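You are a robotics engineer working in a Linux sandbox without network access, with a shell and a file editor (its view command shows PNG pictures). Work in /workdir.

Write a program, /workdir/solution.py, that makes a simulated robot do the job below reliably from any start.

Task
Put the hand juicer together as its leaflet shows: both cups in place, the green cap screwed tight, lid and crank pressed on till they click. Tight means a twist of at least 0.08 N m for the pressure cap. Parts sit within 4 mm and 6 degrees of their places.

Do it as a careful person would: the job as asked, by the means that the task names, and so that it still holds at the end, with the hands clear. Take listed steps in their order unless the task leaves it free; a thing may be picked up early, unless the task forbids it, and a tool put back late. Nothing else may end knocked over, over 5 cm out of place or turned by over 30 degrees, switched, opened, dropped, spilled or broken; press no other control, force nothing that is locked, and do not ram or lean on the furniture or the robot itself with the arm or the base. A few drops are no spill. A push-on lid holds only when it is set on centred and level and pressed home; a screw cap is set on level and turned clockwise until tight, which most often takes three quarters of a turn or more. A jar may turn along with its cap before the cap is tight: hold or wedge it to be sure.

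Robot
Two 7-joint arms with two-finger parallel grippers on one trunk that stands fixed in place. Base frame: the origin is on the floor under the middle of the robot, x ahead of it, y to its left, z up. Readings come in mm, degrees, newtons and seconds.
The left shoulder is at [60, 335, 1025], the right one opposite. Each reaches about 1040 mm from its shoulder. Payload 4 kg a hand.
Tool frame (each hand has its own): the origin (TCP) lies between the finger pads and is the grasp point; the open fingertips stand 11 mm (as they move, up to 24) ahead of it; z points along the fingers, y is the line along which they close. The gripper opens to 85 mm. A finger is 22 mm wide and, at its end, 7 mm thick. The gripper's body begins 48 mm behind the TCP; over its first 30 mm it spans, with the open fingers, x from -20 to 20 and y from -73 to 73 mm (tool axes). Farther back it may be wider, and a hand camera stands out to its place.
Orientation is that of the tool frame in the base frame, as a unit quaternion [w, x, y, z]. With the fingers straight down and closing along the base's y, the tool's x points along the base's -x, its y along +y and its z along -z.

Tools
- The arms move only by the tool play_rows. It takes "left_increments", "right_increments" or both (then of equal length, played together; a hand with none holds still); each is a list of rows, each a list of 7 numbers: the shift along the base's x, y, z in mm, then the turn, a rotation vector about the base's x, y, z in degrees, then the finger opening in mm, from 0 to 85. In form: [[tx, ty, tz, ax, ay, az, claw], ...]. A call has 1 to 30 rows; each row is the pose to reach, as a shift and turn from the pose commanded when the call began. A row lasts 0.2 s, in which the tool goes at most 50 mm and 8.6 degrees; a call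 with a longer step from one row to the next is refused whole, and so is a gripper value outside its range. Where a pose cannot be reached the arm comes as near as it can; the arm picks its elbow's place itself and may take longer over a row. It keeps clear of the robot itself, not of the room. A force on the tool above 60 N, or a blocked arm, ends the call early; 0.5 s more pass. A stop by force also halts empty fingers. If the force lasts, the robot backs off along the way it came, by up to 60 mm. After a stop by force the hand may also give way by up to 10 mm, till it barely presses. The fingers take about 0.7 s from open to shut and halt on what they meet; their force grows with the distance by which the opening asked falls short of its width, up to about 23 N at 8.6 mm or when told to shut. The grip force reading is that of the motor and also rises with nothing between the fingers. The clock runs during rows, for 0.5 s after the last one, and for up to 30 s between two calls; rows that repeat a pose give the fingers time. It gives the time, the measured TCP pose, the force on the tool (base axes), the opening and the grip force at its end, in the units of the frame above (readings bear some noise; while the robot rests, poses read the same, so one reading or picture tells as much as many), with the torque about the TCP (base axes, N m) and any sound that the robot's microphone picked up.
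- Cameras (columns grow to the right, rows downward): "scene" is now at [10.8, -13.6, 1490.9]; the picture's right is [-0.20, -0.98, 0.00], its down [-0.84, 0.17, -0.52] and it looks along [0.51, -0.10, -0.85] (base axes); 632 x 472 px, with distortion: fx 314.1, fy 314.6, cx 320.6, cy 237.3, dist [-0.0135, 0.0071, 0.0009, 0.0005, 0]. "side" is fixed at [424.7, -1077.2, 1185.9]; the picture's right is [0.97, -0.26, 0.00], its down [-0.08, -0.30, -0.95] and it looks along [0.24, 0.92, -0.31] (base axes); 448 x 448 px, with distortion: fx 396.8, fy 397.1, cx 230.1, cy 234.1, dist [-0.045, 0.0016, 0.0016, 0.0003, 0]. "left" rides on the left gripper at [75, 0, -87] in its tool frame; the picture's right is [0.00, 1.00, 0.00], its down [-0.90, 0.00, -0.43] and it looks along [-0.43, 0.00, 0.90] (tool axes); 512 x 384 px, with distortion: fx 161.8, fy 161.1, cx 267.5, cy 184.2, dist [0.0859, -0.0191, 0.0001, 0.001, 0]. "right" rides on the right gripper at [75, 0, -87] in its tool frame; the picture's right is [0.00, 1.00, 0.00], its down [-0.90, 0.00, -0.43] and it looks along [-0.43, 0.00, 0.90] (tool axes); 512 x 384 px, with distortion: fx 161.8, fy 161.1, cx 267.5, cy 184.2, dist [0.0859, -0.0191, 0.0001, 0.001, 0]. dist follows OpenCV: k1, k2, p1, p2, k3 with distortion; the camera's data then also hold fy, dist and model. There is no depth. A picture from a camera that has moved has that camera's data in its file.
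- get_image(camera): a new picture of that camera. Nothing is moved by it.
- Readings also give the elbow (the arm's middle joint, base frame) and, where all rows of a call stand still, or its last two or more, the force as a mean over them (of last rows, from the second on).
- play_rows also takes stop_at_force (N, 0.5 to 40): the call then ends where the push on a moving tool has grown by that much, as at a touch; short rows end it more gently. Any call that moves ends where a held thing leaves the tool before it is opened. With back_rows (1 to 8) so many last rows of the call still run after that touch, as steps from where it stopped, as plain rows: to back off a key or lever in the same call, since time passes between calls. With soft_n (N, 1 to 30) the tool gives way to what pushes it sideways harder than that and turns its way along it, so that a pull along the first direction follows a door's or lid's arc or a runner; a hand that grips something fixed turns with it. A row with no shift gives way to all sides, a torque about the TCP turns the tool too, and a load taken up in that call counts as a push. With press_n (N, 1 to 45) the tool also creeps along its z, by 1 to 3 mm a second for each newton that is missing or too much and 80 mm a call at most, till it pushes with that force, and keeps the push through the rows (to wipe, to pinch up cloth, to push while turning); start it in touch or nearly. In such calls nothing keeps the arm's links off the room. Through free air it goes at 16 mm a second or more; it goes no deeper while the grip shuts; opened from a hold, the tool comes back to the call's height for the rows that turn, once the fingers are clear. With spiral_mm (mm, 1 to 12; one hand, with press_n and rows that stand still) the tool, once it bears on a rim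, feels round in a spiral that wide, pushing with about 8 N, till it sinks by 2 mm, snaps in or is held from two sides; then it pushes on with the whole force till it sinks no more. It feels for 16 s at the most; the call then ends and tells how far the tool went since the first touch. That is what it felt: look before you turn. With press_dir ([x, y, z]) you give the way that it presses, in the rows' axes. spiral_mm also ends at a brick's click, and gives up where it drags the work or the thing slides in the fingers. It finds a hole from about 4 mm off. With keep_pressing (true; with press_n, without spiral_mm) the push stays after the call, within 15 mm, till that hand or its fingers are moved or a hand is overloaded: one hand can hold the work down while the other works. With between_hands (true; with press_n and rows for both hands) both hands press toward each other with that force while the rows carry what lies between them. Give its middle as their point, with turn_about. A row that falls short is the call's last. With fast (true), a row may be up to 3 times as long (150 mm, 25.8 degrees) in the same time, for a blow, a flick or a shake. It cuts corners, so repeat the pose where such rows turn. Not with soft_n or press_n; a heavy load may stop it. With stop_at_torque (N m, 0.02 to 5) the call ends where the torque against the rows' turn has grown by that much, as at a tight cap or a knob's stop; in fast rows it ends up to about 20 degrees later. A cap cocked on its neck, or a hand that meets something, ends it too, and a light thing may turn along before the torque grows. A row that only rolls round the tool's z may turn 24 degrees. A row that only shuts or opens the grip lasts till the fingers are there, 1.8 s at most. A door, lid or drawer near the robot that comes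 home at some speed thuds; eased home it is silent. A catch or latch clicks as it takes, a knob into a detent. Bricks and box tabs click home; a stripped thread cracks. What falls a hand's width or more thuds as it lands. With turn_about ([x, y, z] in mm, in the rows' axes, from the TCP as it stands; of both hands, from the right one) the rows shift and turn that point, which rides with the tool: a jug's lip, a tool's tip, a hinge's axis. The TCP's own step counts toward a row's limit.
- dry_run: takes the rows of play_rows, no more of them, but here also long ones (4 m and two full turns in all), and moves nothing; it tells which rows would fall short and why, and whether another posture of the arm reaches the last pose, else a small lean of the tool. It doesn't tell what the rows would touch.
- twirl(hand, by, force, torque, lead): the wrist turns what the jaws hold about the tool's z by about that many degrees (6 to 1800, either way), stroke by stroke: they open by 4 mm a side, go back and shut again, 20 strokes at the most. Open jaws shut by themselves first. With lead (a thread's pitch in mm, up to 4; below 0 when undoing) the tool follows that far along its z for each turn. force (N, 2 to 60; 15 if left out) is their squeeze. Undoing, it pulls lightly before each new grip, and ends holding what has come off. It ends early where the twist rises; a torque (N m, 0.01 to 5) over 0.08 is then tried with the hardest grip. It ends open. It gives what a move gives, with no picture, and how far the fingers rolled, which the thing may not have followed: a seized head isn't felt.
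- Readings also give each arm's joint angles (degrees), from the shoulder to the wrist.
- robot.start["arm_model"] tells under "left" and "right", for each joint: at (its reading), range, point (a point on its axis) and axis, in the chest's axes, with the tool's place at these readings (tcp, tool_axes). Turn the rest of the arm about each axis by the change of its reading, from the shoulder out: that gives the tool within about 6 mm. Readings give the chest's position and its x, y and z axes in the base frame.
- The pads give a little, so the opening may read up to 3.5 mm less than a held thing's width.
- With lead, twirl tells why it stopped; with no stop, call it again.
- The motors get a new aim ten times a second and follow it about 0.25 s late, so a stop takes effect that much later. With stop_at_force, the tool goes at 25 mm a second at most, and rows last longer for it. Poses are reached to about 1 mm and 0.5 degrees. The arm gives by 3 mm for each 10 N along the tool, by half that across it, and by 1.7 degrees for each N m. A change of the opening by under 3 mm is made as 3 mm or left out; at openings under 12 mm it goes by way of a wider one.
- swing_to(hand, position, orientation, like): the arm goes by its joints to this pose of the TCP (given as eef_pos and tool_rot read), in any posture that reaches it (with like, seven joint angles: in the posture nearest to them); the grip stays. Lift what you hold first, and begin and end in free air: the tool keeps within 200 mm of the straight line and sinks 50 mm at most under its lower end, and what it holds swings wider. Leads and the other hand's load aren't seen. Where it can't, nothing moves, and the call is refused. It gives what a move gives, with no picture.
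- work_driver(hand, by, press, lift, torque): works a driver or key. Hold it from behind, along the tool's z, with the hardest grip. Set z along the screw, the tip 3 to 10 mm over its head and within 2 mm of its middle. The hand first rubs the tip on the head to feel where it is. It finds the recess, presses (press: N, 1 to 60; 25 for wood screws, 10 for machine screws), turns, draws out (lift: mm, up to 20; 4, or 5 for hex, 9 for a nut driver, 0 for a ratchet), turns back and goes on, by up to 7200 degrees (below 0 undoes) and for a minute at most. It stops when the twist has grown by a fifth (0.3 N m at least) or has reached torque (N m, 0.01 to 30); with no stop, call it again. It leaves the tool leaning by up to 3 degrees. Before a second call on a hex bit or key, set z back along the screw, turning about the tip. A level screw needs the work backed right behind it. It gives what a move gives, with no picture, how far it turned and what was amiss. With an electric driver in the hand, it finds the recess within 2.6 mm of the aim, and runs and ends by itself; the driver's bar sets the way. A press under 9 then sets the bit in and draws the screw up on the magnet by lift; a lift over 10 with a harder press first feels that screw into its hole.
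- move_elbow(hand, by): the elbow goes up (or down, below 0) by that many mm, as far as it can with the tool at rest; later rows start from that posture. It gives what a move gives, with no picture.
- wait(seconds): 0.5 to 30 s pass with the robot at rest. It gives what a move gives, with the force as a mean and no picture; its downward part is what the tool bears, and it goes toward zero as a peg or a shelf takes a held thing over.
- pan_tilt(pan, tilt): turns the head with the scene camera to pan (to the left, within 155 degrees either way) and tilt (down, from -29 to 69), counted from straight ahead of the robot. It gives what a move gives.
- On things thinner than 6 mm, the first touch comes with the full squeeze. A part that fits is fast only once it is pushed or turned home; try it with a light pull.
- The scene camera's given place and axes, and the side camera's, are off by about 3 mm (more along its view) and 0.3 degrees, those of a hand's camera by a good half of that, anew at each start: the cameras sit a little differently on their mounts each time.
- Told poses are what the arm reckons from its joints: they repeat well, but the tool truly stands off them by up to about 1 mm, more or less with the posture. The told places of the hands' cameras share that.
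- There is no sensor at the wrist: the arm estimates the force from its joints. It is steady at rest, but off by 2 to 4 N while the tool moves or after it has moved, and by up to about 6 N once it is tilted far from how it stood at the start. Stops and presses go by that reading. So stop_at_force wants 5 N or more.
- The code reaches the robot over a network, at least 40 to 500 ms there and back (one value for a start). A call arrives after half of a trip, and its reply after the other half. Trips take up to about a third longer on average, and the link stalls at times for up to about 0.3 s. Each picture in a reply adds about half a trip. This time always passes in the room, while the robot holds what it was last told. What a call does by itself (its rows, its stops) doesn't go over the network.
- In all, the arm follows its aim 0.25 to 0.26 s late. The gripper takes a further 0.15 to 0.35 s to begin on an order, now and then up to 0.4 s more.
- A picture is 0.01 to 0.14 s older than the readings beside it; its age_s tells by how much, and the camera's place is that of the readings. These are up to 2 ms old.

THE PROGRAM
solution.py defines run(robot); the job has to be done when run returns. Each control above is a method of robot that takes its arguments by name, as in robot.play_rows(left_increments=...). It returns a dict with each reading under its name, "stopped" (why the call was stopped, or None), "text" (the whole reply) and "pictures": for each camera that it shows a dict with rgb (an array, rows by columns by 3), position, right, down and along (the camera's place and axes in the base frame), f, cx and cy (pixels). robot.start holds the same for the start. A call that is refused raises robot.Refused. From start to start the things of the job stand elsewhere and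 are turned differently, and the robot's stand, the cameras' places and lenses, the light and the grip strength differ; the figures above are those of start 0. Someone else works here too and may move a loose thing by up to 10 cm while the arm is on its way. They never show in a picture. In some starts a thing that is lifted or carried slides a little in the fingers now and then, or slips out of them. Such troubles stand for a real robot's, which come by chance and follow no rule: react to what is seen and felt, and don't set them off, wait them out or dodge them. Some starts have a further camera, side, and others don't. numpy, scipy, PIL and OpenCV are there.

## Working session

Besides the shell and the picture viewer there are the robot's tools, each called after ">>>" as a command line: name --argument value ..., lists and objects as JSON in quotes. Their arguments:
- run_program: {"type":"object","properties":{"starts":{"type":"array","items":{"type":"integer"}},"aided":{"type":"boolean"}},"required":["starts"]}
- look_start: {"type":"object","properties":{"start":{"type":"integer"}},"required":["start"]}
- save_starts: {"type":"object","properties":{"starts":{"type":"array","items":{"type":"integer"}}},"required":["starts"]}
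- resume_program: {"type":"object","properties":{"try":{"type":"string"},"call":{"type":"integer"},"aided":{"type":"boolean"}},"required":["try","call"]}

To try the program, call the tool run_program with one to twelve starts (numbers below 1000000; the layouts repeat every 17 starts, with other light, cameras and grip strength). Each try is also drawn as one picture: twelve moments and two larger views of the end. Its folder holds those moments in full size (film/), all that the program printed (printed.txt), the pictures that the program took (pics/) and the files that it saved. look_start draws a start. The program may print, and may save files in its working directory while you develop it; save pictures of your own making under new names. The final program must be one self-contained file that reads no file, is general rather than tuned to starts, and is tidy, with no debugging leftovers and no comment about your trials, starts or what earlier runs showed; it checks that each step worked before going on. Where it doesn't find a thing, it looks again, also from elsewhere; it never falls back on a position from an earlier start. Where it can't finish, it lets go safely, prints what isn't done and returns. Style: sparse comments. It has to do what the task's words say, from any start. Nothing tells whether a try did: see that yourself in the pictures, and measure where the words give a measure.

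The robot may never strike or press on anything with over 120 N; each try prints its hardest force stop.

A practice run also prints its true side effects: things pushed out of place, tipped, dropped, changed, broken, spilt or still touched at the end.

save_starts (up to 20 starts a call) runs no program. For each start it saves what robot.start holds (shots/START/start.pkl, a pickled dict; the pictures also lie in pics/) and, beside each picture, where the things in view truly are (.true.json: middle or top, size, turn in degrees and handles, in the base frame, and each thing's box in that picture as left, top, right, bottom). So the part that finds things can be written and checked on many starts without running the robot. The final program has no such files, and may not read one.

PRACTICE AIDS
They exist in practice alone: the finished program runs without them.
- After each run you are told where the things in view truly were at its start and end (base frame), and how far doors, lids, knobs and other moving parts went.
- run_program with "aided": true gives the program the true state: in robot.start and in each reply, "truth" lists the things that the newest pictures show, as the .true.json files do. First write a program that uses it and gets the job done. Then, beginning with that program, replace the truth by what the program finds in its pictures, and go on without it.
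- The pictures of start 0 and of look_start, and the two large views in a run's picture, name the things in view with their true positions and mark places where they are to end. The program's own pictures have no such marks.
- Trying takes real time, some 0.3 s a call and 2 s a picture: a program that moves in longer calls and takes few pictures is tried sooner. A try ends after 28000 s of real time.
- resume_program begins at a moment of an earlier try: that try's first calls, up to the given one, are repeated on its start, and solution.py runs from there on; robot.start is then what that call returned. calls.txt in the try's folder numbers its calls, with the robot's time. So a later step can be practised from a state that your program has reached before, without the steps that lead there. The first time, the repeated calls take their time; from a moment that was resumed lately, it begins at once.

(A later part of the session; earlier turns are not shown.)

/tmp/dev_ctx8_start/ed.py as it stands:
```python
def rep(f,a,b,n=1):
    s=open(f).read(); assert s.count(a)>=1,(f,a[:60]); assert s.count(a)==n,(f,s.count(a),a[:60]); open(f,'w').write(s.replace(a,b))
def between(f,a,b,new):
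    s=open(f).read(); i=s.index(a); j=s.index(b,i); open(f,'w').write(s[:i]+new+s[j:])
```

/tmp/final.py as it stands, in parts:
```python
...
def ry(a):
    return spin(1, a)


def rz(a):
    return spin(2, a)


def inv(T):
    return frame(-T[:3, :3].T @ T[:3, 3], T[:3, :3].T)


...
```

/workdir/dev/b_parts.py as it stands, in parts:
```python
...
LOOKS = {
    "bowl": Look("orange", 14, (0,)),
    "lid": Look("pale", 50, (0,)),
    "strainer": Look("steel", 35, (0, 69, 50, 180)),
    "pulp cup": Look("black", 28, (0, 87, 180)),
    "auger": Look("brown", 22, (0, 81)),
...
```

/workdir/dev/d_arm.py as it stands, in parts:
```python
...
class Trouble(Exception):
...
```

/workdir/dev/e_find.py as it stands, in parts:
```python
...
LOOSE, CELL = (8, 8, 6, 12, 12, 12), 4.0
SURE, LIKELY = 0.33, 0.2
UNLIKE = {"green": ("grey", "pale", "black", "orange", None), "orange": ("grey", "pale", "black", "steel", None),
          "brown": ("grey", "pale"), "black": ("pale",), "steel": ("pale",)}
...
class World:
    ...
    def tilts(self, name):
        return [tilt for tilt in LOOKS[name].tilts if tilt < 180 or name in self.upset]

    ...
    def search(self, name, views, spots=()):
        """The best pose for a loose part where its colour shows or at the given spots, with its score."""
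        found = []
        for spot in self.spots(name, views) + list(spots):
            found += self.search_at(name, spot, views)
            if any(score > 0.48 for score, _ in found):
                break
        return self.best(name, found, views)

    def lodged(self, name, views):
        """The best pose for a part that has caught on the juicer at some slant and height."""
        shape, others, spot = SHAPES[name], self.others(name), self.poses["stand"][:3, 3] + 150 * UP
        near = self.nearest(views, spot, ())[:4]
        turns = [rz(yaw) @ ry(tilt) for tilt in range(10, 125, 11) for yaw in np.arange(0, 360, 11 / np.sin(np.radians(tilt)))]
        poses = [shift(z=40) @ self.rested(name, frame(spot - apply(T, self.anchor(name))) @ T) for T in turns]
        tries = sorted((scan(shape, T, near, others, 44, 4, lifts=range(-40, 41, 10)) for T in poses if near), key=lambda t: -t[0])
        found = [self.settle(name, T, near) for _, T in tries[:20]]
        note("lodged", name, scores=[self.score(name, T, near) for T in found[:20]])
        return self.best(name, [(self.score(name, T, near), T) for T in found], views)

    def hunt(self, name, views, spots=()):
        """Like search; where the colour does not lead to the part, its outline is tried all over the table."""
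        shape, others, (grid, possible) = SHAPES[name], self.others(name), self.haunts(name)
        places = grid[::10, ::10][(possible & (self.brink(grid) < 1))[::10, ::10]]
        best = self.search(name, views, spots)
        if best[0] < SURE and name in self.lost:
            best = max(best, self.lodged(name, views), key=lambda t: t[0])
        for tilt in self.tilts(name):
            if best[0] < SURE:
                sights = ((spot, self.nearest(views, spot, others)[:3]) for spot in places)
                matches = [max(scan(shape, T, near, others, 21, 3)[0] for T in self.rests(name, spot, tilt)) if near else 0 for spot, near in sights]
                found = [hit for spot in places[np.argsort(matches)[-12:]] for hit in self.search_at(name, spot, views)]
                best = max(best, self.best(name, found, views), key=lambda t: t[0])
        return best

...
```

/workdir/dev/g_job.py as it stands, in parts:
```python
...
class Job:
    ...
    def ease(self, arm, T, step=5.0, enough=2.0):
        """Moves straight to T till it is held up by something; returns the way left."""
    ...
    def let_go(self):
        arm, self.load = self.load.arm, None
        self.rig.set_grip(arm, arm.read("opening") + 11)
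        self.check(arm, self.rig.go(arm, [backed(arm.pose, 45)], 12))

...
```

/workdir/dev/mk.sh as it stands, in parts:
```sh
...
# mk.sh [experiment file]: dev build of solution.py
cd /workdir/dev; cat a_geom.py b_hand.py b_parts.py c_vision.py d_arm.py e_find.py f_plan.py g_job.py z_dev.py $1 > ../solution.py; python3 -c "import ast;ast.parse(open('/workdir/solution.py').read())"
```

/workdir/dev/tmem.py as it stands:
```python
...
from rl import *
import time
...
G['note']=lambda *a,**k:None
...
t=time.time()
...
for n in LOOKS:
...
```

```bash
cd /workdir/dev; cat g_job.py | head -330
```

```text
# ---------------------------------------------------------------- the job

# For each part, in the leaflet's order: what guides it, its pose on that, from how high it is led in,
# how far above its seat it is let go, and how far off it may end.
Seat = namedtuple("Seat", "base pose entry short slack")
SEATS = {
    "pulp cup": Seat("stand", shift(-CUP_X, 0, DECK), 6, -1, 2.2),
    "juice cup": Seat("stand", shift(CUP_X, 0, DECK), 6, -1, 2.2),
    "bowl": Seat("stand", shift(z=DRUM), 20, -1, 2.2),
    "cap": Seat("bowl", shift(STUD_X, 0, 29), 8, 0, 3.5),
    "seal": Seat("bowl", shift(z=5), 75, 33, 4.5),
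    "strainer": Seat("bowl", shift(z=14), 66, -1, 3.5),
    "auger": Seat("bowl", shift(z=18), 62, -1, 3.5),
    "lid": Seat("auger", shift(z=51), 91, -1, 3.5),
    "pusher": Seat("lid", shift(0, CHUTE_Y, 26.3), 28, -1, 3.5),
    "crank": Seat("auger", shift(z=125), 17, -0.5, 3.5),
}
# For the parts that click: the height of the face to press, the opening to press with, the headings of the fingers.
PRESSES = {"lid": (26.3, 30, (75, 90, 105, 255, 270, 285)), "crank": (21, 0, range(0, 360, 30))}
SLANTS = (0, -8, 8, -16, 16, -24, 24)
CAP_TURNED = shift(STUD_X, 0, 27)
# Where the cap is too far off for an upright hand, a leaning one makes shorter strokes.
STROKES = [(0, (45, 0, -45), 0)] + [(200 / (first - last) + abs(lean) / 4, (first, (first + last) / 2, last), lean)
                                    for first, last in ((45, -5), (5, -45), (45, 15), (-15, -45)) for lean in SLANTS[1:]]
# For the parts that can swing in their seats: the pivot, the angle that is put up with,
# and the handle that swings them back with its pose, hold and azimuth.
Swing = namedtuple("Swing", "pivot slack handle pose hold azimuth")
SWINGS = {
    "bowl": Swing(vec(0, PIN_Y, 0), 0.9, "cap", CAP_TURNED, 0, 33),
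    "lid": Swing(vec(0, 0, 0), 2.2, "lid", np.eye(4), 0, 90),
    "crank": Swing(vec(0, 0, 0), 2.2, "crank", np.eye(4), 1, 90),
}
MISSES = [(0, 0)] * 2 + [apply(rz(a), (r, 0, 0))[:2] for r, first in ((1.3, 0), (2.4, 45)) for a in first + vec(90, 270, 0, 180)]


class Load:
    """A part in a hand; pose is its pose in the tool's frame, and gripped is what that was at first."""

    def __init__(self, name, plan, pose):
        self.name, self.plan, self.arm, self.pose, self.gripped = name, plan, plan.arm, pose, pose
        self.width, self.origin = plan.arm.read("opening"), plan.arm.pose @ pose

    @property
    def held(self):
        return self.arm.read("opening") > max(0.5 * self.width, self.width - 12)

    @property
    def slid(self):
        return norm(apply(self.pose, self.plan.grasp.point) - apply(self.gripped, self.plan.grasp.point))


class Job:
    def __init__(self, robot):
        self.rig, self.world = Rig(robot), World()
        self.mounts = {camera: np.eye(4) for camera in HANDS + ("scene",)}
        self.offsets = {camera: [] for camera in HANDS}
        self.done, self.failed, self.load = [], [], None
        self.strokes, self.detours = [], 0

    def planner(self, name=None):
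        return Planner(self.rig, self.world, name)

    # Moving

    def glide(self, poses):
        """Moves both hands at once, high above everything."""
        if self.rig.play({arm: paced(arm.pose, arm.sweep(arm.pose, T)) + [T] for arm, T in poses.items()}):
            raise Trouble("the arms were stopped: " + self.rig.now["stopped"])

    def route(self, arm, T, opening):
        if self.load and self.load.arm is arm:
            return self.planner(self.load.name).route(arm, T, arm.read("opening"), self.load.pose)
        return self.planner().route(arm, T, opening)

    def travel(self, arm, T, opening=85.0):
        if not -15 < arm.swivel < 45:
            self.rig.call("move_elbow", hand=arm.side, by=200)
        up, across, down = self.route(arm, T, opening)
        if T is not arm.home and not self.rig.reaches(arm, up + across + down):
            note("out of reach", arm.side, joints=arm.read("joint angles"), to=T[:3, 3], z=T[:3, 2])
            self.park(arm)
            up, across, down = self.route(arm, T, opening)
            if not self.rig.reaches(arm, up + across + down):
                raise Trouble("the %s arm cannot get there" % arm.side)
        if arm.grip != opening and not (self.load and self.load.arm is arm):
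            self.check(arm, self.rig.go(arm, up))
            arm.grip, up = opening, []
        self.check(arm, self.rig.go(arm, up + across))
        if T is not arm.home and arm.read("elbow")[2] < LOWEST_ELBOW:
            self.rig.call("move_elbow", hand=arm.side, by=200)
            if arm.read("elbow")[2] < LOWEST_ELBOW:
                raise Trouble("the %s elbow hangs too low" % arm.side)
        if apart(arm.pose, T)[0] > 3:
            self.check(arm, self.rig.go(arm, down, 28))
        if np.any(vec(*apart(arm.pose, T)) > (8, 4)):
            raise Trouble("the %s arm did not get there" % arm.side)

    def check(self, arm, stopped=None):
        if self.load and self.load.arm is arm:
            self.world.poses[self.load.name] = arm.pose @ self.load.pose
            if not self.load.held:
                raise Trouble("it slipped out of the fingers")
        if stopped:
            raise Trouble("the %s arm was stopped: %s" % (arm.side, stopped))

    def park(self, arm):
        if apart(arm.pose, arm.home)[0] > 20:
            try:
                self.travel(arm, arm.home)
            except Trouble:
                self.travel(arm.other, arm.other.home)
                self.travel(arm, arm.home)
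        self.rig.untwist(arm)

    def ease(self, arm, T, step=5.0, enough=2.0):
        """Moves straight to T till it is held up by something; returns the way left."""
        left = np.inf
        while True:
            stopped = self.rig.go(arm, [T], step, 2.0, stop_at_force=7)
            self.check(arm)
            before, left = left, apart(arm.pose, T)[0]
            if not stopped or left < enough or left > before - 1.5:
                return left

    # Looking

    def picture(self, arm=None):
        camera = arm.side if arm else "scene"
        picture = self.rig.call("get_image", camera=camera)["pictures"][camera]
        if arm:
            # The told places of a hand and of its camera differ by a small steady amount.
            self.offsets[camera].append(picture["position"] - apply(arm.pose, LENS))
            picture["position"] = picture["position"] - np.clip(np.median(self.offsets[camera], 0), -1.5, 1.5)
        strangers = [(a.pose, a.read("opening")) for a in self.rig.arms if a is not arm]
        view = View(picture, self.mounts[camera], arm and arm.pose, arm and arm.read("opening"), strangers)
        return view.balance(self.world.poses["board"]) if "board" in self.world.poses else view

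    def overview(self):
        """Pictures of the whole board from the head and from both hands."""
        def eyes_at(x, y, side):
            T = pointing((0, 0, 0), 180, -12)
            return {arm: frame(vec(x, y + arm.sign * side, height) - apply(T, LENS)) @ T for arm in self.rig.arms}

        height = 1035 + 65 * ("strainer" in self.done)
        self.glide(eyes_at(480, 0, 470))
        for pan, tilt in ((0, 50), (-12, 58), (12, 58), (0, 42)):
            self.rig.call("pan_tilt", pan=pan, tilt=tilt)
            views = [self.picture()]
            if "stand" in self.world.poses or self.world.find_stand(views[0]):
                break
        else:
            raise Trouble("the stand is not to be seen")
        x, y = self.world.poses["stand"][:2, 3]
        for dx, side in ((-170, 370), (-170, 130), (-20, 130), (-20, 370), (130, 370), (130, 130)):
            self.glide(eyes_at(x + dx, y, side))
            views += [self.picture(arm) for arm in self.rig.arms]
        self.glide({arm: arm.home for arm in self.rig.arms})
        for arm in self.rig.arms:
            self.park(arm)
        return views

    def survey(self):
        world, views = self.world, self.overview()
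        world.find_surroundings(views)
        for name in LOOKS:
            score, T = world.hunt(name, views)
            if score > LIKELY:
                world.poses[name] = T
            note("surveyed", name, score=score)

    def peer(self, arms, *sight):
        """Takes one of the arms to a viewpoint; returns which, if any."""
        for arm, T in itertools.islice(self.planner().viewpoints(arms, *sight), 0, 12, 3):
            try:
                self.travel(arm, T)
                return arm
            except Trouble:
                note("no view", "", why=str(__import__("sys").exc_info()[1]))
                continue
        return None

    def views_of(self, target, size, count=2, slopes=(20, 40), shun=()):
        """Pictures of a place from different sides, if possible not from the points to shun."""
        arms, views = self.rig.arms, []
        self.park(min(arms, key=lambda arm: arm.sign * target[1]))
        for _ in range(count):
            earlier = [*shun, *(v.eye for v in views)]
            arm = self.peer(arms, target, size, 150 + size, slopes, earlier)
            arm = arm or self.peer(arms, target, size, 230 + size, (*slopes, 55), earlier)
            if arm:
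                self.park(arm.other)
                views.append(self.picture(arm))
                arms = [arm]
        if not views:
            raise Trouble("no hand can look there")
        return views

    def look_widely(self, name, everywhere):
        world = self.world
        place = world.middle(name) if name in world.poses else world.lost.get(name)
        if everywhere or place is None:
            for arm in self.rig.arms:
                self.park(arm)
            views = self.overview()
        else:
            views = self.views_of(place, 120, 4, (15, 35))
        spots = [] if place is None else place + np.mgrid[-80:81:40, -80:81:40, 0:1].reshape(3, -1).T
        score, T = world.hunt(name, views, sorted(spots, key=lambda p: norm(p - place)))
        note("wide", name, score=score, at=None if T is None else T[:3, 3])
        if score > LIKELY / 2:
            world.poses[name] = T

    def locate(self, name):
        """Finds the part exactly, looking ever more widely; returns the close pictures of it."""
        world, views = self.world, []
        for stage in range(4):
            if stage or name not in world.poses:
                self.look_widely(name, stage > 1)
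            for _ in range(2 * (name in world.poses)):
                aim = world.middle(name)
                views = self.views_of(aim, SHAPES[name].radius, shun=[v.eye for v in views])
                score, T = world.find_again(name, views)
                if score > LIKELY:
                    world.poses[name] = T
                note("located", name, score=score, by=norm(world.middle(name) - aim))
                if score > (LIKELY if stage else SURE) and norm(world.middle(name) - aim) < 30:
                    world.follow([n for n in LOOKS if n in world.poses and n != name and n not in self.done
                                  and norm(world.middle(n) - aim) < 250], views)
                    return self.see_cap_end(views) if name == "cap" else views
                if score < LIKELY:
                    break
        raise Lost("it is not to be found")

    def see_cap_end(self, views):
        """Only its hole tells the cap's ends apart, so the pictures have to show one of them."""
        while not self.world.orient_cap(views) and len(views) < 5:
            middle, axis = self.world.middle("cap"), self.world.poses["cap"][:3, 2]
            flanks = [middle + UP + side * np.cross(axis, UP) for side in (-1, 1)]
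            views = views + self.views_of(middle, 20, 1, (45, 60), flanks + [v.eye for v in views[2:]])
        return views

    def in_hand(self, views, depths=()):
        """Measures how the part sits in the fingers, where it may have slid or swung.

        depths are further shifts to try along the first line of sight.
        """
        load, tool = self.load, self.load.arm.pose
        shape, others, pivot = SQUEEZED.get(load.name, SHAPES[load.name]), self.world.others(load.name), load.plan.grasp.point
        freedom = 2, 1, 2, 1.5, 3, 1.5 + 1.5 * shape.keyed

        def fitted(P):
            return fit(shape, P, views, freedom, others, (4, 3, 2, 1.5, 1.2), tool[:3, :3], pivot)

        sight = unit(apply(tool @ load.pose, pivot) - views[0].eye)
        slides = 0 * UP, -6 * UP, 5 * tool[:3, 0], -5 * tool[:3, 0], *(depth * sight for depth in depths)
        guesses = [(norm(slide) + abs(swing) * (1 if views[1:] else 3), nudged(tool @ load.pose, np.r_[slide, tool[:3, 1] * swing], pivot))
                   for slide in slides for swing in (0, -10, 10)]
        guesses += [(min(drop, 12), shift(z=-drop) @ tool @ load.gripped) for drop in (0, 12, 18, 24)]
        tries = [(doubt, fitted(P)) for doubt, P in guesses]
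        P = fitted(max(tries, key=lambda t: support(shape, t[1], views, others)[0] - 0.003 * t[0])[1])
        note("in hand", load.name, support=support(shape, P, views, others),
             moved=np.r_[apply(inv(tool) @ P, pivot) - apply(load.pose, pivot), turn_of((inv(tool) @ P @ inv(load.pose))[:3, :3])])
        self.world.poses[load.name], load.pose = P, inv(tool) @ P

    def seat_of(self, name, like=None):
        """The part's pose when it is in place; a round part keeps the heading that it has in the pose like."""
        seat = self.world.poses[SEATS[name].base] @ SEATS[name].pose
        return seat if like is None or SHAPES[name].keyed else seat @ rz(heading((inv(seat) @ like)[:3, 0]))

    def swung(self, name, degrees):
        return nudged(self.seat_of(name), np.r_[0, 0, 0, 0, 0, degrees], SWINGS[name].pivot)

    def carry(self, name, T):
        """Gives a thing a new pose, and with it the parts that are in place on it."""
        poses = self.world.poses
        for rider in self.done:
            if SEATS[rider].base == name:
                self.carry(rider, T @ inv(poses[name]) @ poses[rider])
        poses[name] = T

    def keep_track(self, views):
        """Makes sure that the stand is still where it was."""
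        world, stand = self.world, SHAPES["stand"]
        share, length = support(stand, world.poses["stand"], views, world.others("stand"))
        note("track", "stand", share=share, length=length)
        if length > 400 and share < 0.2:
            T = world.refitted("stand", views, 106, 12)
            if support(stand, T, views, world.others("stand"))[0] > max(0.25, 1.8 * share):
                self.carry("stand", T)
                raise Trouble("the stand has moved")

    def anchored(self, name, views):
        base, _, entry, _, _ = SEATS[name]
        self.keep_track(views)
        return self.world.anchored(base, self.seat_of(name)[:3, 3] + UP * entry, views)

    def seated(self, name, views):
        """Measures how the part sits in its place; returns whether it does."""
        world, shape = self.world, SHAPES[name]
        if norm(world.poses[name][:3, 3] - self.seat_of(name)[:3, 3]) > 15:
            return False
        views = self.anchored(name, views)
        seat, others = self.seat_of(name), world.others(name)
        starts = [self.swung(name, a) for a in (0, -3, 3, -6, 6)] if name in SWINGS else [seat]
        fits = [fit(shape, P, views, (3, 3, 2, 2, 2, 3 * shape.keyed), others) for P in starts + [world.poses[name]]]
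        share, T = max(((support(shape, P, views, others)[0], P) for P in fits), key=lambda t: t[0])
        off, pivot = inv(seat) @ T, SWINGS[name].pivot if name in SWINGS else 0 * UP
        yaw = heading(off[:3, 0]) * shape.keyed
        slack = SEATS[name].slack + (name in self.done)
        good = (share > 0.15 and norm((apply(off, pivot) - pivot)[:2]) < slack and abs(off[2, 3]) < 3.5
                and tilt_of(off) < 4.5 + 4.5 * (name == "crank") and abs(yaw) < 9)
        if good or name not in self.done:
            self.carry(name, seat @ shift(*off[:2, 3]) @ rz(yaw) if good else T)
        note("seated" if good else "NOT SEATED", name, share=share, off=off[:3, 3], tilt=tilt_of(off), yaw=yaw)
        return good

    # Handling

    def choose(self, name):
        """A plan that takes the part to its seat, or else one step nearer to a pose from which that can be done."""
        planner, (_, _, entry, short, _) = self.planner(name), SEATS[name]
        heights, turns = (short, short + 9, short + 18) if short > 0 else (0,), (0,) if SHAPES[name].keyed else range(0, 360, 15)
        goals = [self.seat_of(name) @ shift(z=z) @ rz(a) for z in heights for a in turns]
        prices = np.repeat(np.arange(len(heights)), len(turns))
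        rise = entry - short + 14
        direct, other = planner.plan(goals, prices, rise, seating_price, self.failed), None
        if not direct or direct.cost > 9:
            other = planner.regrasp(self.failed, planner.seating_costs(goals, rise))
```

```bash
cd /workdir/dev; sed -n 331,640p g_job.py
```

```text
        if other and (not direct or other.cost + 6 + 4 * self.detours < direct.cost):
            self.detours += 1
            return other, False
        if not direct:
            raise Trouble("there is no way to take it")
        return direct, True

    def pick(self, name, plan, views):
        arm, grasp, world, shape = plan.arm, plan.grasp, self.world, SHAPES[name]
        self.park(arm.other)
        self.failed.append((arm, world.poses[name] @ grasp.tool))
        self.travel(arm, backed(self.planner(name).at_part(world.poses[name], grasp), 45), plan.opening)
        view = self.picture(arm)
        P = fit(shape, world.poses[name], views + [view], (1.5, 1.5, 0.3, 0.3, 0.3, 1.5 * shape.keyed), world.others(name), (2, 1.5, 1.2))
        score = world.score(name, P, [view])
        note("pregrasp", name, score=score)
        if score < SURE:
            better, elsewhere = world.find_again(name, [view])
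            note("pregrasp again", name, score=better, by=apart(elsewhere, P)[0])
            here, there = (apply(Q, shape.middle) - view.eye for Q in (P, elsewhere))
            if score < LIKELY / 2 or better > 1.3 * score and norm(np.cross(there, unit(here))) > 7:
                world.poses[name] = elsewhere if better > LIKELY else P
                raise Trouble("it is no longer where it was")
        world.poses[name], T = P, self.planner(name).at_part(P, grasp)
        self.check(arm, self.rig.go(arm, [backed(T, 40)]))
        if self.ease(arm, T) > 2:
            self.rig.go(arm, [backed(T, 45)], 12)
            raise Trouble("the hand met something on its way")
        width = self.rig.set_grip(arm, 0)
        note("gripped", name, width=width, expected=grasp.hold.width)
        if not -6 < width - grasp.hold.width < 6 or width < 2:
            self.rig.set_grip(arm, plan.opening)
            self.rig.go(arm, [backed(T, 45)], 12)
            raise Trouble("the fingers missed it")
        self.failed.pop()
        self.load = Load(name, plan, inv(T) @ P)
        self.check(arm, self.rig.go(arm, [arm.raised(T, T[2, 3] + 25)], 8))
        self.in_hand([self.picture(arm)])
        if self.load.slid > 14:
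            self.ease(arm, P @ inv(self.load.pose), 2, 4)
            self.let_go()
            raise Trouble("it slid in the fingers")

    def bring(self, T):
        """Carries the held part to the tool pose T, first of all away from the table's edge."""
        load, arm = self.load, self.load.arm
        inland = self.planner(load.name).inland(arm, load.pose, T)
        if apart(arm.pose, inland)[0] > 1:
            note("inland", load.name, by=inland[:3, 3] - arm.pose[:3, 3], brink=self.world.brink(apply(inland @ load.pose, SHAPES[load.name].middle)))
            self.check(arm, self.rig.go(arm, [inland]))
        self.travel(arm, T)

    def let_go(self):
        arm, self.load = self.load.arm, None
        self.rig.set_grip(arm, arm.read("opening") + 11)
        self.check(arm, self.rig.go(arm, [backed(arm.pose, 45)], 12))

    def set_down(self, goal):
        load, arm = self.load, self.load.arm
        self.failed.append((arm, goal @ load.plan.grasp.tool))
        self.bring(shift(z=25) @ goal @ inv(load.pose))
        self.failed.pop()
        self.in_hand([self.picture(arm)])
        T = goal @ inv(load.pose)
        T = shift(z=max(-0.5, 1 - self.planner(load.name).hand_over_floor(T, load.width))) @ T
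        self.check(arm, self.rig.go(arm, [shift(z=12) @ T], 10))
        self.ease(arm, T, 2, 4)
        note("set down", load.name, left=apart(arm.pose, T)[0])
        self.world.upset.add(load.name)
        self.let_go()

    def lower(self, T):
        """Leads the held part down its guide to the tool pose T; returns the way left."""
        arm, (_, _, entry, short, _) = self.load.arm, SEATS[self.load.name]
        if short > 0:
            short = (self.load.plan.goal - self.seat_of(self.load.name))[2, 3]
        self.check(arm, self.rig.go(arm, [shift(z=entry + 4) @ T], 5))
        left = self.ease(arm, shift(z=max(entry - 12, short)) @ T, 1.2, 3)
        if entry - 12 > short and left < 3:
            return self.ease(arm, shift(z=short) @ T, 3, 3)
        return arm.pose[2, 3] - T[2, 3] - short

    def insert(self):
        """Seats the held part while the other hand watches; returns pictures of the result."""
        load, arm, name = self.load, self.load.arm, self.load.name
        entry = SEATS[name].entry

        def aim():
            return self.seat_of(name, load.plan.goal) @ inv(load.pose)

        self.bring(shift(z=entry + 14) @ aim())
        below = np.vstack([apply(shift(z=-d) @ arm.pose, hand_cloud()) for d in (entry / 2, entry + 14)])
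        watchers = (self.peer([arm.other], self.world.poses[name][:3, 3], 45, distance, (55, 70), [apply(arm.pose, LENS)], below)
                    for distance in (230, 310))
        eyes = [arm, *itertools.islice(filter(None, watchers), 1)]
        for attempt, miss in enumerate(MISSES):
            depths = (-12, -6, 6, 12) if attempt and len(eyes) > 1 else ()
            self.in_hand(self.anchored(name, [self.picture(eye) for eye in eyes]), depths)
            note("base", SEATS[name].base, eyes=len(eyes))
            T = shift(*miss) @ aim()
            left = self.lower(T)
            note("lowered", name, left=left, force=arm.read("ft_force"))
            if left < 4.5:
                self.let_go()
                self.world.poses[name] = self.seat_of(name)
                views = [self.picture(eye) for eye in eyes]
                self.park(arm.other)
                return views
            peek(self, eyes[-1])
            self.check(arm, self.rig.go(arm, [shift(z=entry + 14) @ T], 8))
        raise Trouble("it does not go in")

    def recover(self):
        """After a trouble: sets down what is still held, or notes where it fell."""
        load, world = self.load, self.world
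        if load and load.held:
            tilts = sorted(LOOKS[load.name].tilts, key=lambda t: abs(abs(t) - tilt_of(world.poses[load.name])))[:2]
            places = (self.planner(load.name).place_for(load, tilt, self.failed) for tilt in tilts)
            self.park(load.arm.other)
            self.set_down(next((P for P in places if P is not None), load.origin))
        elif load:
            self.load = None
            world.lose(load.name)

    # Fastening

    def hand_round(self, name, P, hold, ways):
        """Brings open fingers round a part at P in the best of these ways: a price, azimuths to turn through and a lean.

        Returns the arm and its poses at those azimuths.
        """
        choices = [(price, [P @ grasp_by(name, hold, a + flip, lean, 0).tool for a in azimuths])
                   for price, azimuths, lean in ways for flip in (0, 180)]
        opening = HOLDS[name][hold].width + 15
        arm, poses = self.planner(name).handiest(choices, opening, 45)
        self.park(arm.other)
        self.travel(arm, backed(poses[0], 45), opening)
        if self.ease(arm, poses[0]) > 2:
            raise Trouble("the hand met something on its way")
        return arm, poses

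    def screw(self):
        """Turns the cap clockwise, stroke by stroke, till it keeps resisting with well over the twist asked."""
        P = self.world.poses["bowl"] @ CAP_TURNED
        arm, poses = self.hand_round("cap", P, 0, STROKES)
        stroke = apart(poses[0], poses[-1])[1]
        while sum(self.strokes[-5:]) < 4 and len(self.strokes) * stroke < 2500:
            self.check(arm, self.rig.go(arm, poses[:1]))
            if not 24 < self.rig.set_grip(arm, 0) < 35:
                self.rig.set_grip(arm, 44)
                raise Trouble("the fingers missed it")
            stopped = self.rig.twist(arm, stroke, P[:3, 3], stop_at_torque=0.25)
            at_once = bool(stopped) and apart(arm.pose, poses[0])[1] < 0.45 * stroke
            if stopped:
                self.rig.twist(arm, 8, P[:3, 3])
            held = arm.read("moment")[2]
            self.rig.set_grip(arm, 44)
            self.strokes.append(at_once or held - arm.read("moment")[2] > 0.12)
            note("stroke", "cap", n=len(self.strokes), rolled=apart(arm.pose, poses[0])[1], held=held, twist=held - arm.read("moment")[2])
        self.check(arm, self.rig.go(arm, [backed(arm.pose, 45)], 12))
        if sum(self.strokes[-5:]) < 4:
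            print("The cap was not felt to get tight.")

    def inspect(self, name):
        return self.seated(name, self.views_of(self.world.middle(name), SHAPES[name].radius * 0.8, 2, (30, 45)))

    def true_up(self, name):
        """Fingers that close on a part's handle where that belongs swing the part back, should it have turned."""
        _, slack, handle, pose, hold, azimuth = SWINGS[name]
        aim = 0.0
        for attempt in range(4):
            off = inv(self.seat_of(name)) @ self.world.poses[name]
            yaw, aside = heading(off[:3, 0]), norm(off[:2, 3]) * (name == "bowl")
            note("true?", name, yaw=yaw, aside=aside)
            if max(abs(yaw) / slack, aside / 1.8) < (1, 1, 1.3, 2)[attempt]:
                return True
            aim -= 0.7 * yaw * (attempt > 0)
            arm, _ = self.hand_round(handle, self.swung(name, aim) @ pose, hold, [(abs(lean) / 8, (azimuth,), lean) for lean in SLANTS])
            opening = arm.grip
            self.rig.set_grip(arm, 0)
            self.rig.set_grip(arm, opening)
            self.check(arm, self.rig.go(arm, [backed(arm.pose, 45)], 12))
            if not self.inspect(name):
                break
        return False

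    def centre(self, name):
        return self.inspect(name) and self.true_up(name)

    def press(self, name):
        """Presses the part home with the fingertips, right on its axis, till it clicks."""
        top, opening, headings = PRESSES[name]
        P = self.world.poses[name]
        tools = [(abs(lean) / 8, touching(apply(P, (0, 0, top)), frame(R=P[:3, :3]) @ rz(a) @ DOWN @ ry(lean), opening))
                 for a in headings for lean in SLANTS]
        rise = 70 if opening else 30
        arm, (T,) = self.planner().handiest([(price, [shift(z=6) @ T]) for price, T in tools], opening, rise)
        self.park(arm.other)
        self.travel(arm, shift(z=rise) @ T, opening)
        self.ease(arm, T)
        left = self.ease(arm, shift(z=-10) @ T, 1.5, 7)
        for force in (22, 30, 40):
            if left < 9 and (force == 22 or not self.rig.clicks):
                self.rig.play({arm: [arm.pose] * 6}, press_n=force, press_dir=[0, 0, -1])
                note("pressed", name, left=left, force=arm.read("ft_force"), at=arm.pose[:3, 3] - T[:3, 3] + 6 * UP, lean=angle(T[:3, 2], -UP))
        self.rig.go(arm, [shift(z=10) @ arm.pose, shift(z=rise) @ T], 10)
        if not self.rig.clicks:
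            raise Trouble("it does not click")

    # The steps

    def put_in_place(self, name):
        """One try at it; returns whether the part is in place."""
        views = self.locate(name)
        if self.seated(name, views):
            return True
        plan, final = self.choose(name)
        note("plan", name, arm=plan.arm.side, kind=plan.grasp.kind, cost=plan.cost, final=final, opening=plan.opening, goal=plan.goal[:3, 3])
        self.pick(name, plan, views)
        if not final:
            self.set_down(plan.goal)
        return final and self.seated(name, self.insert())

    def install(self, name):
        caught = self.strokes or name in PRESSES and self.rig.clicks
        if not caught and not self.put_in_place(name):
            return False
        if name == "cap":
            self.screw()
        if name in PRESSES:
            if not caught and not self.true_up(name):
                return False
            self.press(name)
        self.done.append(name)
        return True

    def set_aside(self, name):
        views = self.locate(name)
        plan = self.planner(name).regrasp(self.failed)
        if plan:
            note("plan", name, arm=plan.arm.side, kind=plan.grasp.kind, cost=plan.cost, final=False, opening=plan.opening, goal=plan.goal[:3, 3])
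            self.pick(name, plan, views)
            self.set_down(plan.goal)
        return True

    def persist(self, step, name, tries):
        self.rig.clicks, self.strokes, self.detours = 0, [], 0
        while tries > 0:
            try:
                self.recover()
                if step(name):
                    return True
                tries -= 1
            except Trouble as trouble:
                print("Trouble with the %s: %s." % (name, trouble))
                tries -= trouble.tries
        return False

    def make_room(self):
        """Sets aside early any part that will be hard to get at once those before it are in place."""
        seats = {}
        for name, seat in SEATS.items():
            if name in self.world.poses:
                future = copy.copy(self.world)
                future.poses = {**self.world.poses, **seats}
                now, later = (Planner(self.rig, world, name).taking_cost(world.poses[name], grasps(name)) for world in (self.world, future))
                if later > max(6, now + 3):
                    self.persist(self.set_aside, name, 4)
            seats[name] = {**self.world.poses, **seats}[seat.base] @ seat.pose

    def assemble(self):
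        self.make_room()
        for name in SEATS:
            if name not in self.done:
                checkpoint(self, name)
                if not self.persist(self.install, name, 12):
                    raise Trouble("the %s could not be put in place" % name)
                if name in ("cap", "crank") and not self.persist(self.centre, "bowl", 3):
                    print("The bowl may be off its middle.")

    def withdraw(self, _):
        for arm in sorted(self.rig.arms, key=lambda arm: -arm.pose[2, 3]):
            self.park(arm)
        return True

    def finish(self):
        if not self.persist(self.withdraw, "hands", 4):
            print("The hands could not be taken away.")


def run(robot):
    job = Job(robot)
    try:
        job.survey()
        job.assemble()
    except Exception as trouble:
        print("Stopped: %s. Not done: %s." % (trouble, ", ".join(name for name in SEATS if name not in job.done)))
    job.finish()
```

```bash
cd /workdir/dev; cat b_parts.py; cat tlodge.py; cat tmem.py; cat x13.py; cat z_dev.py
```

```text
# ---------------------------------------------------------------- the juicer

def cup(**look):
    return Shape(Round([(0, 0), (25.3, 0), (28.4, 64), (25.4, 64), (22.5, 3), (0, 3)], (1, 2, 3), (1,), **look))


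DECK, DRUM, CUP_X, PIN_Y = 6.0, 80.0, 118.0, 68.1
STUD_X, CHUTE_Y, KNOB_Y = -104.0, 35.1, -68.0
RING = (286.5, -109.5, 12)  # A low wooden ring that is part of the board.

SHAPES = {
    "stand": Shape(
        Block((-155.3, -85.2, 0), (155.3, 85.2, 4), colour="grey"),
        Round([(0, DECK), (79.2, DECK), (78.9, 73.2), (76.3, DRUM), (0, DRUM)], (1, 3), (1, 2), colour="pale"),
        tube(51.2, 56, 79, 80.1, rims=(2, 3), sides=()), rod(3.9, DRUM, 102, (0, PIN_Y), rims=(2,)),
        *[tube(27.1, 31.6, 5, 6.2, (x, 0), (2, 3), ()) for x in (-CUP_X, CUP_X)], gap=5, keyed=True),
    "pulp cup": cup(colour="black"),
    "juice cup": cup(clear=True, colour="clear"),
    "bowl": Shape(
        Round([(0, 0), (49.4, 0), (58.3, 74.2), (55, 74.2), (47, 8.5), (46, 5), (0, 5)], (1, 2, 3, 4), (1,)),
        Round([(0, 5), (5, 5), (5, 76), (3, 80), (0, 80)], (), (1,)),
        Block((52, -11.6, 7.5), (127, 11.6, 22), colour="orange"),
        Block((-126.5, -11.6, 7.5), (-52, 11.6, 22), colour="black"),
        rod(4.4, 22, 35.2, (STUD_X, 0), rims=(2,)), tube(4.4, 9.3, 6.4, 14.6, (0, PIN_Y)), keyed=True),
    "cap": Shape(Round([(6, 0), (14, 0), (14.2, 16), (13.2, 18), (0, 18), (0, 14), (6, 14)], (0, 1, 3), (1,), colour="green"), gap=2),
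    "seal": Shape(tube(6.3, 20, 0, 9, colour="orange"), gap=2),
    "strainer": Shape(
        Round([(21.2, 0), (21.2, 4), (43.5, 62), (41.9, 62), (19.5, 4), (5.5, 4), (5.5, 0)], (0, 4, 5), (1,), colour="steel"),
        tube(41.9, 45.9, 62, 72, colour="black")),
    "auger": Shape(
        Round([(0, 0), (15, 0), (25, 62), (19.9, 69), (0, 69)], (1, 3), (), colour="brown"),
        Round([(0, 69), (6.9, 69), (6.9, 140), (5.2, 142), (0, 142)], (1, 3), (1,)), gap=2),
    "lid": Shape(
        Round([(7.4, 0), (50.6, 0), (50.6, 8), (59.2, 8), (59.2, 26.3), (7.4, 26.3)], (3, 4, 5), (3,), colour="pale"),
        tube(13.7, 16.3, 26.3, 54, (0, CHUTE_Y), (2, 3)), keyed=True),
    "pusher": Shape(Round([(0, 0), (11.7, 0), (11.7, 28), (16.9, 28), (16.9, 34), (15.1, 43), (0, 43)],
                          (1, 3, 5), (1, 3, 4), colour="orange"), gap=2),
    "crank": Shape(
        rod(12, 0, 21, colour="black"), Block((-7.3, -77.2, 0.6), (7.3, -11, 7.7), colour="black"),
        Round([(0, 7.7), (8.5, 7.7), (11.5, 36), (9.2, 42), (0, 42)], (3,), (1, 2), (0, KNOB_Y), colour="orange"),
        gap=2, keyed=True),
}
SHAPES["board"] = Shape(Block((-410, -165, 0), (410, 165, 12)), gap=12)
SHAPES["ring"] = Shape(tube(17, 20, 0, 5), gap=2)
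SHAPES["leaflet"] = Shape(Block((0, -210, 0), (3, 210, 297)), gap=10)
SQUEEZED = {"seal": Shape(tube(6.3, 19.1, 0, 9, colour="orange"), gap=2)}
TABLE = Shape(Block((-600, -350, -1), (600, 350, 0)), gap=20)

TABLE_Z, BOARD_Z, LEAFLET_LEAN = 740.0, 752.0, 27.0

# For each loose part: its most telling colour, that patch's radius, and the tilts in which it can rest.
Look = namedtuple("Look", "colour radius tilts")
LOOKS = {
    "bowl": Look("orange", 14, (0,)),
    "lid": Look("pale", 50, (0,)),
    "strainer": Look("steel", 35, (0, 69, 50, 180)),
    "pulp cup": Look("black", 28, (0, 87, 180)),
    "auger": Look("brown", 22, (0, 81)),
    "seal": Look("orange", 16, (0, 25)),
    "pusher": Look("orange", 15, (0, 80, 180)),
    "crank": Look("orange", 12, (0, 86, -86)),
    "cap": Look("green", 13, (0, 90, 180)),
    "juice cup": Look("clear", 28, (0, 87, 180)),
}
from rl import *
import time,re
G['note']=lambda *a,**k:None
def one(a):
    run,name,c=a; L=rlog(run); ls=[l for l in L if l['call']>c][:4]
    ck=pickle.load(open(f'/workdir/runs/{run}/ck_{name}.pkl','rb'))
    W=World(); W.poses=dict(ls[-1]['poses']); W.poses.pop(name,None); W.table=ck['table']; W.upset={name}
    V=[mkview(l) for l in ls]; t=time.time(); s,T=W.lodged(name,V); tr=tru(ls[-1],name)
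    return '%s %s score %.2f err %s tilt %.0f:%s  %.0fs'%(run,name,s,(apply(T,boxmid(name))-tr['centre']).round(),tilt_of(T),tr['tilt'],time.time()-t)
C=[]
for d in sorted(glob.glob('/workdir/runs/04[67]_start*/log.pkl')):
    d=d[:-8]
    for m in re.finditer(r'^(\d+) DROPPED (auger|strainer|lid)',open(d+'/notes.txt').read(),re.M): C.append((d.split('/')[-1],m[2],int(m[1])))
if __name__=='__main__':
    from multiprocessing import Pool
    for r in Pool(2).imap(one,C): print(r,flush=True)
import resource
from rl import *
import time
rss('import')
G['note']=lambda *a,**k:None
L=pickle.load(open('/tmp/l13.pkl','rb')); import gc; gc.collect(); rss('log')
W=World(); m={k:np.eye(4) for k in ('left','right','scene')}
t=time.time()
V=[mkview(l,m,None) for l in L]; rss('views')
W.find_stand(V[0]); rss('stand')
W.find_surroundings(V); rss('surr')
for n in LOOKS:
    s,T=W.hunt(n,V); W.poses[n]=T; rss(n+' %.3f'%s)
print(time.time()-t)

def experiment(robot):
    rng=np.random.default_rng(int(np.asarray(robot.start['pictures']['scene']['rgb'],np.int64).sum())%100003)
    todo=set(map(str,rng.choice(['auger','strainer','lid','pusher','crank','bowl','flip'],4,False,np.array([4,4,2.5,1,1.5,1.5,1.5])/16))); log('will drop',todo)
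    insert,put=Job.insert,Job.put_in_place
    def dropping(self):
        load,arm,name=self.load,self.load.arm,self.load.name
        if name in todo:
            todo.discard(name); off=apply(rz(rng.uniform(0,360)),(rng.uniform(3,35),0,0))
            self.bring(frame(off)@shift(z=SEATS[name].entry+16)@self.seat_of(name,load.plan.goal)@inv(load.pose))
            self.rig.set_grip(arm,load.width+22); self.rig.go(arm,[shift(z=30)@arm.pose]); self.rig.set_grip(arm,0)
            log('%d DROPPED'%DEV['calls'],name,_fmt(off))
            self.world.poses[name]=shift(z=-30)@arm.pose@load.pose
            raise Trouble('it slipped out of the fingers')
        return insert(self)
    def flipping(self,name):
        if name=='strainer' and 'flip' in todo:
            todo.discard('flip')
            for tilt in (69,180):
                views=self.locate(name)
                if abs(tilt_of(self.world.poses[name])-tilt)<25: continue
                pl=self.planner(name); goals,prices=pl.free_places(ry(tilt)); rolls=range(0,360,30) if tilt<180 else (0,)
                plan=pl.plan([P@rz(a) for P in goals for a in rolls],np.repeat(prices,len(rolls)),30,lambda g:g.hold.price)
                if not plan: break
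                self.pick(name,plan,views); self.set_down(plan.goal)
            log('%d DROPPED'%DEV['calls'],'flip',tilt_of(self.world.poses[name])); self.world.lose(name)
        return put(self,name)
    Job.insert,Job.put_in_place=dropping,flipping
    Lost.tries=12
    _run(robot)


# ---------------------------------------------------------------- DEV ONLY
import pickle, time as _time
TN={'bowl':'juicer bowl','lid':'juicer lid','seal':'seal ring','cap':'pressure cap','stand':'juicer stand','board':'juicer board','leaflet':'juicer leaflet'}
DEV=dict(calls=0,truth={},job=None,log=[],trace=[],said=[])
_print=print
def log(*a): _print(*a,file=open('notes.txt','a'))
def print(*a): log('%d'%DEV['calls'],*a); DEV['said'].append('[%d] '%DEV['calls']+' '.join(map(str,a)).replace('Trouble with the ','')[:75])
_call=Rig.call
def _dev_call(self,name,**o):
    r=_call(self,name,**o); DEV['calls']+=1
    tr=r.pop('truth',None); tr=tr['things'] if isinstance(tr,dict) else tr
    for t in tr or (): DEV['truth'][t['name']]=dict(t,call=DEV['calls'])
    if name=='get_image':
        c=o['camera']; j=DEV['job']
        DEV['log'].append(dict(call=DEV['calls'],camera=c,pic=dict(r['pictures'][c],rgb=cv2.imencode('.png',r['pictures'][c]['rgb'])[1]),hands={a.side:(a.pose,a.read('opening')) for a in self.arms},truth=dict(DEV['truth']),poses=dict(j.world.poses),mounts=copy.deepcopy(j.mounts)))
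    if r['stopped'] and 'as much as was asked' not in r['stopped'] and 'torque grew' not in r['stopped']: log('   [%d] stopped: %s'%(DEV['calls'],str(r['stopped'])[:110]))
    for line in r['text'].split('\n'):
        if any(w in line.lower() for w in ('sound','heard','short','click')): log('   [%d] %s'%(DEV['calls'],line[:200]))
    if name in('swing_to','move_elbow'): log('   [%d] %s %s'%(DEV['calls'],name,o['hand']))
    if name!='get_image': DEV['trace'].append((DEV['calls'],r['time'],name,{k:v for k,v in o.items() if 'incr' not in k},r['stopped'],{a.side:(a.pose,a.read('opening'),a.read('ft_force'),a.read('joint angles')) for a in self.arms}))
    return r
Rig.call=_dev_call
def _reaches(self,arm,poses):
    rows=self.rows(arm,arm.pose,poses[::-(len(poses)//30+1)][::-1]); DEV['calls']+=1
    try: t=self.robot.dry_run(**{arm.side+'_increments':rows})['text']
    except self.robot.Refused as e: log('   dry refused',e); return True
    if 'fall short' in t: log('   [%d] of %d: %s'%(DEV['calls'],len(rows),t[:230]))
    return 'fall short' not in t
Rig.reaches=_reaches
_init=Job.__init__
def _dev_init(self,robot): _init(self,robot); DEV['job']=self
Job.__init__=_dev_init
def _fmt(v):
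    if isinstance(v,(float,np.floating)): return '%.2f'%v
    if isinstance(v,(np.ndarray,list,tuple)): return '['+' '.join('%.1f'%x if isinstance(x,(float,np.floating)) and abs(x)>=1 else _fmt(x) for x in v)+']'
    return str(v)
def _err(name):
    t=DEV['truth'].get(TN.get(name,name)); P=DEV['job'].world.poses.get(name)
    if t is None or P is None: return ''
    h=SHAPES[name].hull; e=apply(P,(h.min(0)+h.max(0))/2)-t['centre']
    return 'err[%.1f %.1f %.1f] tilt %.0f:%s'%(*e,tilt_of(P),t.get('tilt'))+(' yaw %.1f'%wrap(heading(P[:3,0])-t['yaw']) if SHAPES[name].keyed and tilt_of(P)<20 else '')+(' (old)' if t['call']<DEV['calls']-1 else '')
def note(what,name,**k):
    log('%d %.0fs %s %s: %s %s'%(DEV['calls'],DEV['job'].rig.now['time'],what,name,' '.join('%s=%s'%(a,_fmt(b)) for a,b in k.items()),_err(name)))
def peek(job,arm):
    if arm: job.picture(arm)
def checkpoint(job,tag,**k):
    pickle.dump(dict(calls=DEV['calls'],poses=job.world.poses,mounts=job.mounts,done=job.done,table=job.world.table,fallen=job.world.upset,grips=[a.grip for a in job.rig.arms],shoulders=[a.shoulder for a in job.rig.arms],**k),open('ck_%s.pkl'%tag.replace(' ','_'),'wb'))
def restore(robot,path):
    c=pickle.load(open(path,'rb'))
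    if 'arm_model' not in robot.start: robot.start['arm_model']=pickle.load(open('/workdir/shots/0/start.pkl','rb'))['arm_model']
    job=Job(robot); job.world.poses=c['poses']; job.mounts=c['mounts']; job.done=c['done']; job.world.table=c['table']; job.world.upset=c.get('fallen',set()); DEV['calls']=c['calls']
    for a,g,s in zip(job.rig.arms,c['grips'],c['shoulders']): a.grip,a.shoulder=g,s
    return job,c
_run=run
def run(robot):
    try: (globals().get('experiment') or _run)(robot)
    except Exception:
        import traceback; log(traceback.format_exc()); _print(traceback.format_exc()[-500:])
    finally:
        pickle.dump(DEV['log'],open('log.pkl','wb')); pickle.dump(DEV['trace'],open('trace.pkl','wb'))
        _print('done %d; '%len(DEV['job'].done)+' '.join(DEV['said'][:6]))
def from_truth(job,name):
    t=DEV['truth'][TN.get(name,name)]; h=SHAPES[name].hull; m=(h.min(0)+h.max(0))/2; R=rz(t['yaw'])
    job.world.poses[name]=frame(vec(*t['centre'][:2],t['foot_top_z'][0])-apply(R,m*vec(1,1,0)))@R
def tshow(*names):
    log('   ',DEV['calls'],' | '.join('%s %s y%d t%d z%s'%(n,_fmt(t['centre'][:2]),t['yaw'],t['tilt'],t['foot_top_z'][0]) for n in names for t in [DEV['truth'][TN.get(n,n)]]))
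```

```bash
cd /workdir/dev; cat > t.py <<'E'
from ed import *
rep('e_find.py','SURE, LIKELY = 0.33, 0.2\n','CERTAIN, SURE, LIKELY = 0.48, 0.33, 0.2\nFAINT = ("clear", "brown", "steel")\n')
rep('e_find.py','if any(score > 0.48 for score, _ in found):','if any(score > CERTAIN for score, _ in found):')
rep('e_find.py','''        turns = [rz(yaw) @ ry(tilt) for tilt in range(10, 125, 11) for yaw in np.arange(0, 360, 11 / np.sin(np.radians(tilt)))]
''','''        tilts = range(10, 125 if name == "auger" else 90, 11)
        turns = [rz(yaw) @ ry(tilt) for tilt in tilts for yaw in np.arange(0, 360, 11 / np.sin(np.radians(tilt)))]
''')
rep('e_find.py','''        if best[0] < SURE and name in self.lost:
            best = max(best, self.lodged(name, views), key=lambda t: t[0])
        for tilt in self.tilts(name):
            if best[0] < SURE:''','''        if best[0] < CERTAIN and name in self.lost and name != "bowl":
            best = max(best, self.lodged(name, views), key=lambda t: t[0])
        for tilt in self.tilts(name):
            if best[0] < SURE and LOOKS[name].colour in FAINT:''')
rep('e_find.py','"""Like search; where the colour does not lead to the part, its outline is tried all over the table."""','"""Like search; where a faint colour does not lead to the part, its outline is tried all over the table."""')
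rep('g_job.py','''            self.ease(arm, P @ inv(self.load.pose), 2, 4)
            self.let_go()
            raise Trouble("it slid in the fingers")''','''            self.ease(arm, T, 2, 4)
            self.let_go()
            world.poses[name] = P
            raise Trouble("it slid in the fingers")''')
E
python3 t.py; time python3 tlodge.py
```

```text
046_start271 lid score 0.48 err [0. 0. 0.] tilt 49:49  12s
047_start274 auger score 0.49 err [-1. -0. -0.] tilt 102:103  12s
047_start275 auger score 0.59 err [ 1. -1.  0.] tilt 0:0  13s
047_start276 strainer score 0.55 err [-1.  2. -1.] tilt 47:47  11s
047_start276 auger score 0.48 err [-1.  1. -1.] tilt 53:54  13s
047_start278 strainer score 0.65 err [1. 0. 0.] tilt 32:32  11s
047_start278 auger score 0.06 err [ 59. 318. 941.] tilt 120:80  12s
047_start279 auger score 0.37 err [-0. -2.  0.] tilt 102:102  12s
047_start280 strainer score 0.34 err [-2.  1. -7.] tilt 41:45  11s
047_start280 auger score 0.44 err [-1.  0. -0.] tilt 63:63  12s
047_start281 strainer score 0.55 err [ 0. -2. -1.] tilt 47:47  11s
047_start281 lid score 0.50 err [ 1. -2. -1.] tilt 48:49  12s
real	1m17.357s
user	2m8.616s
sys	0m20.844s
```

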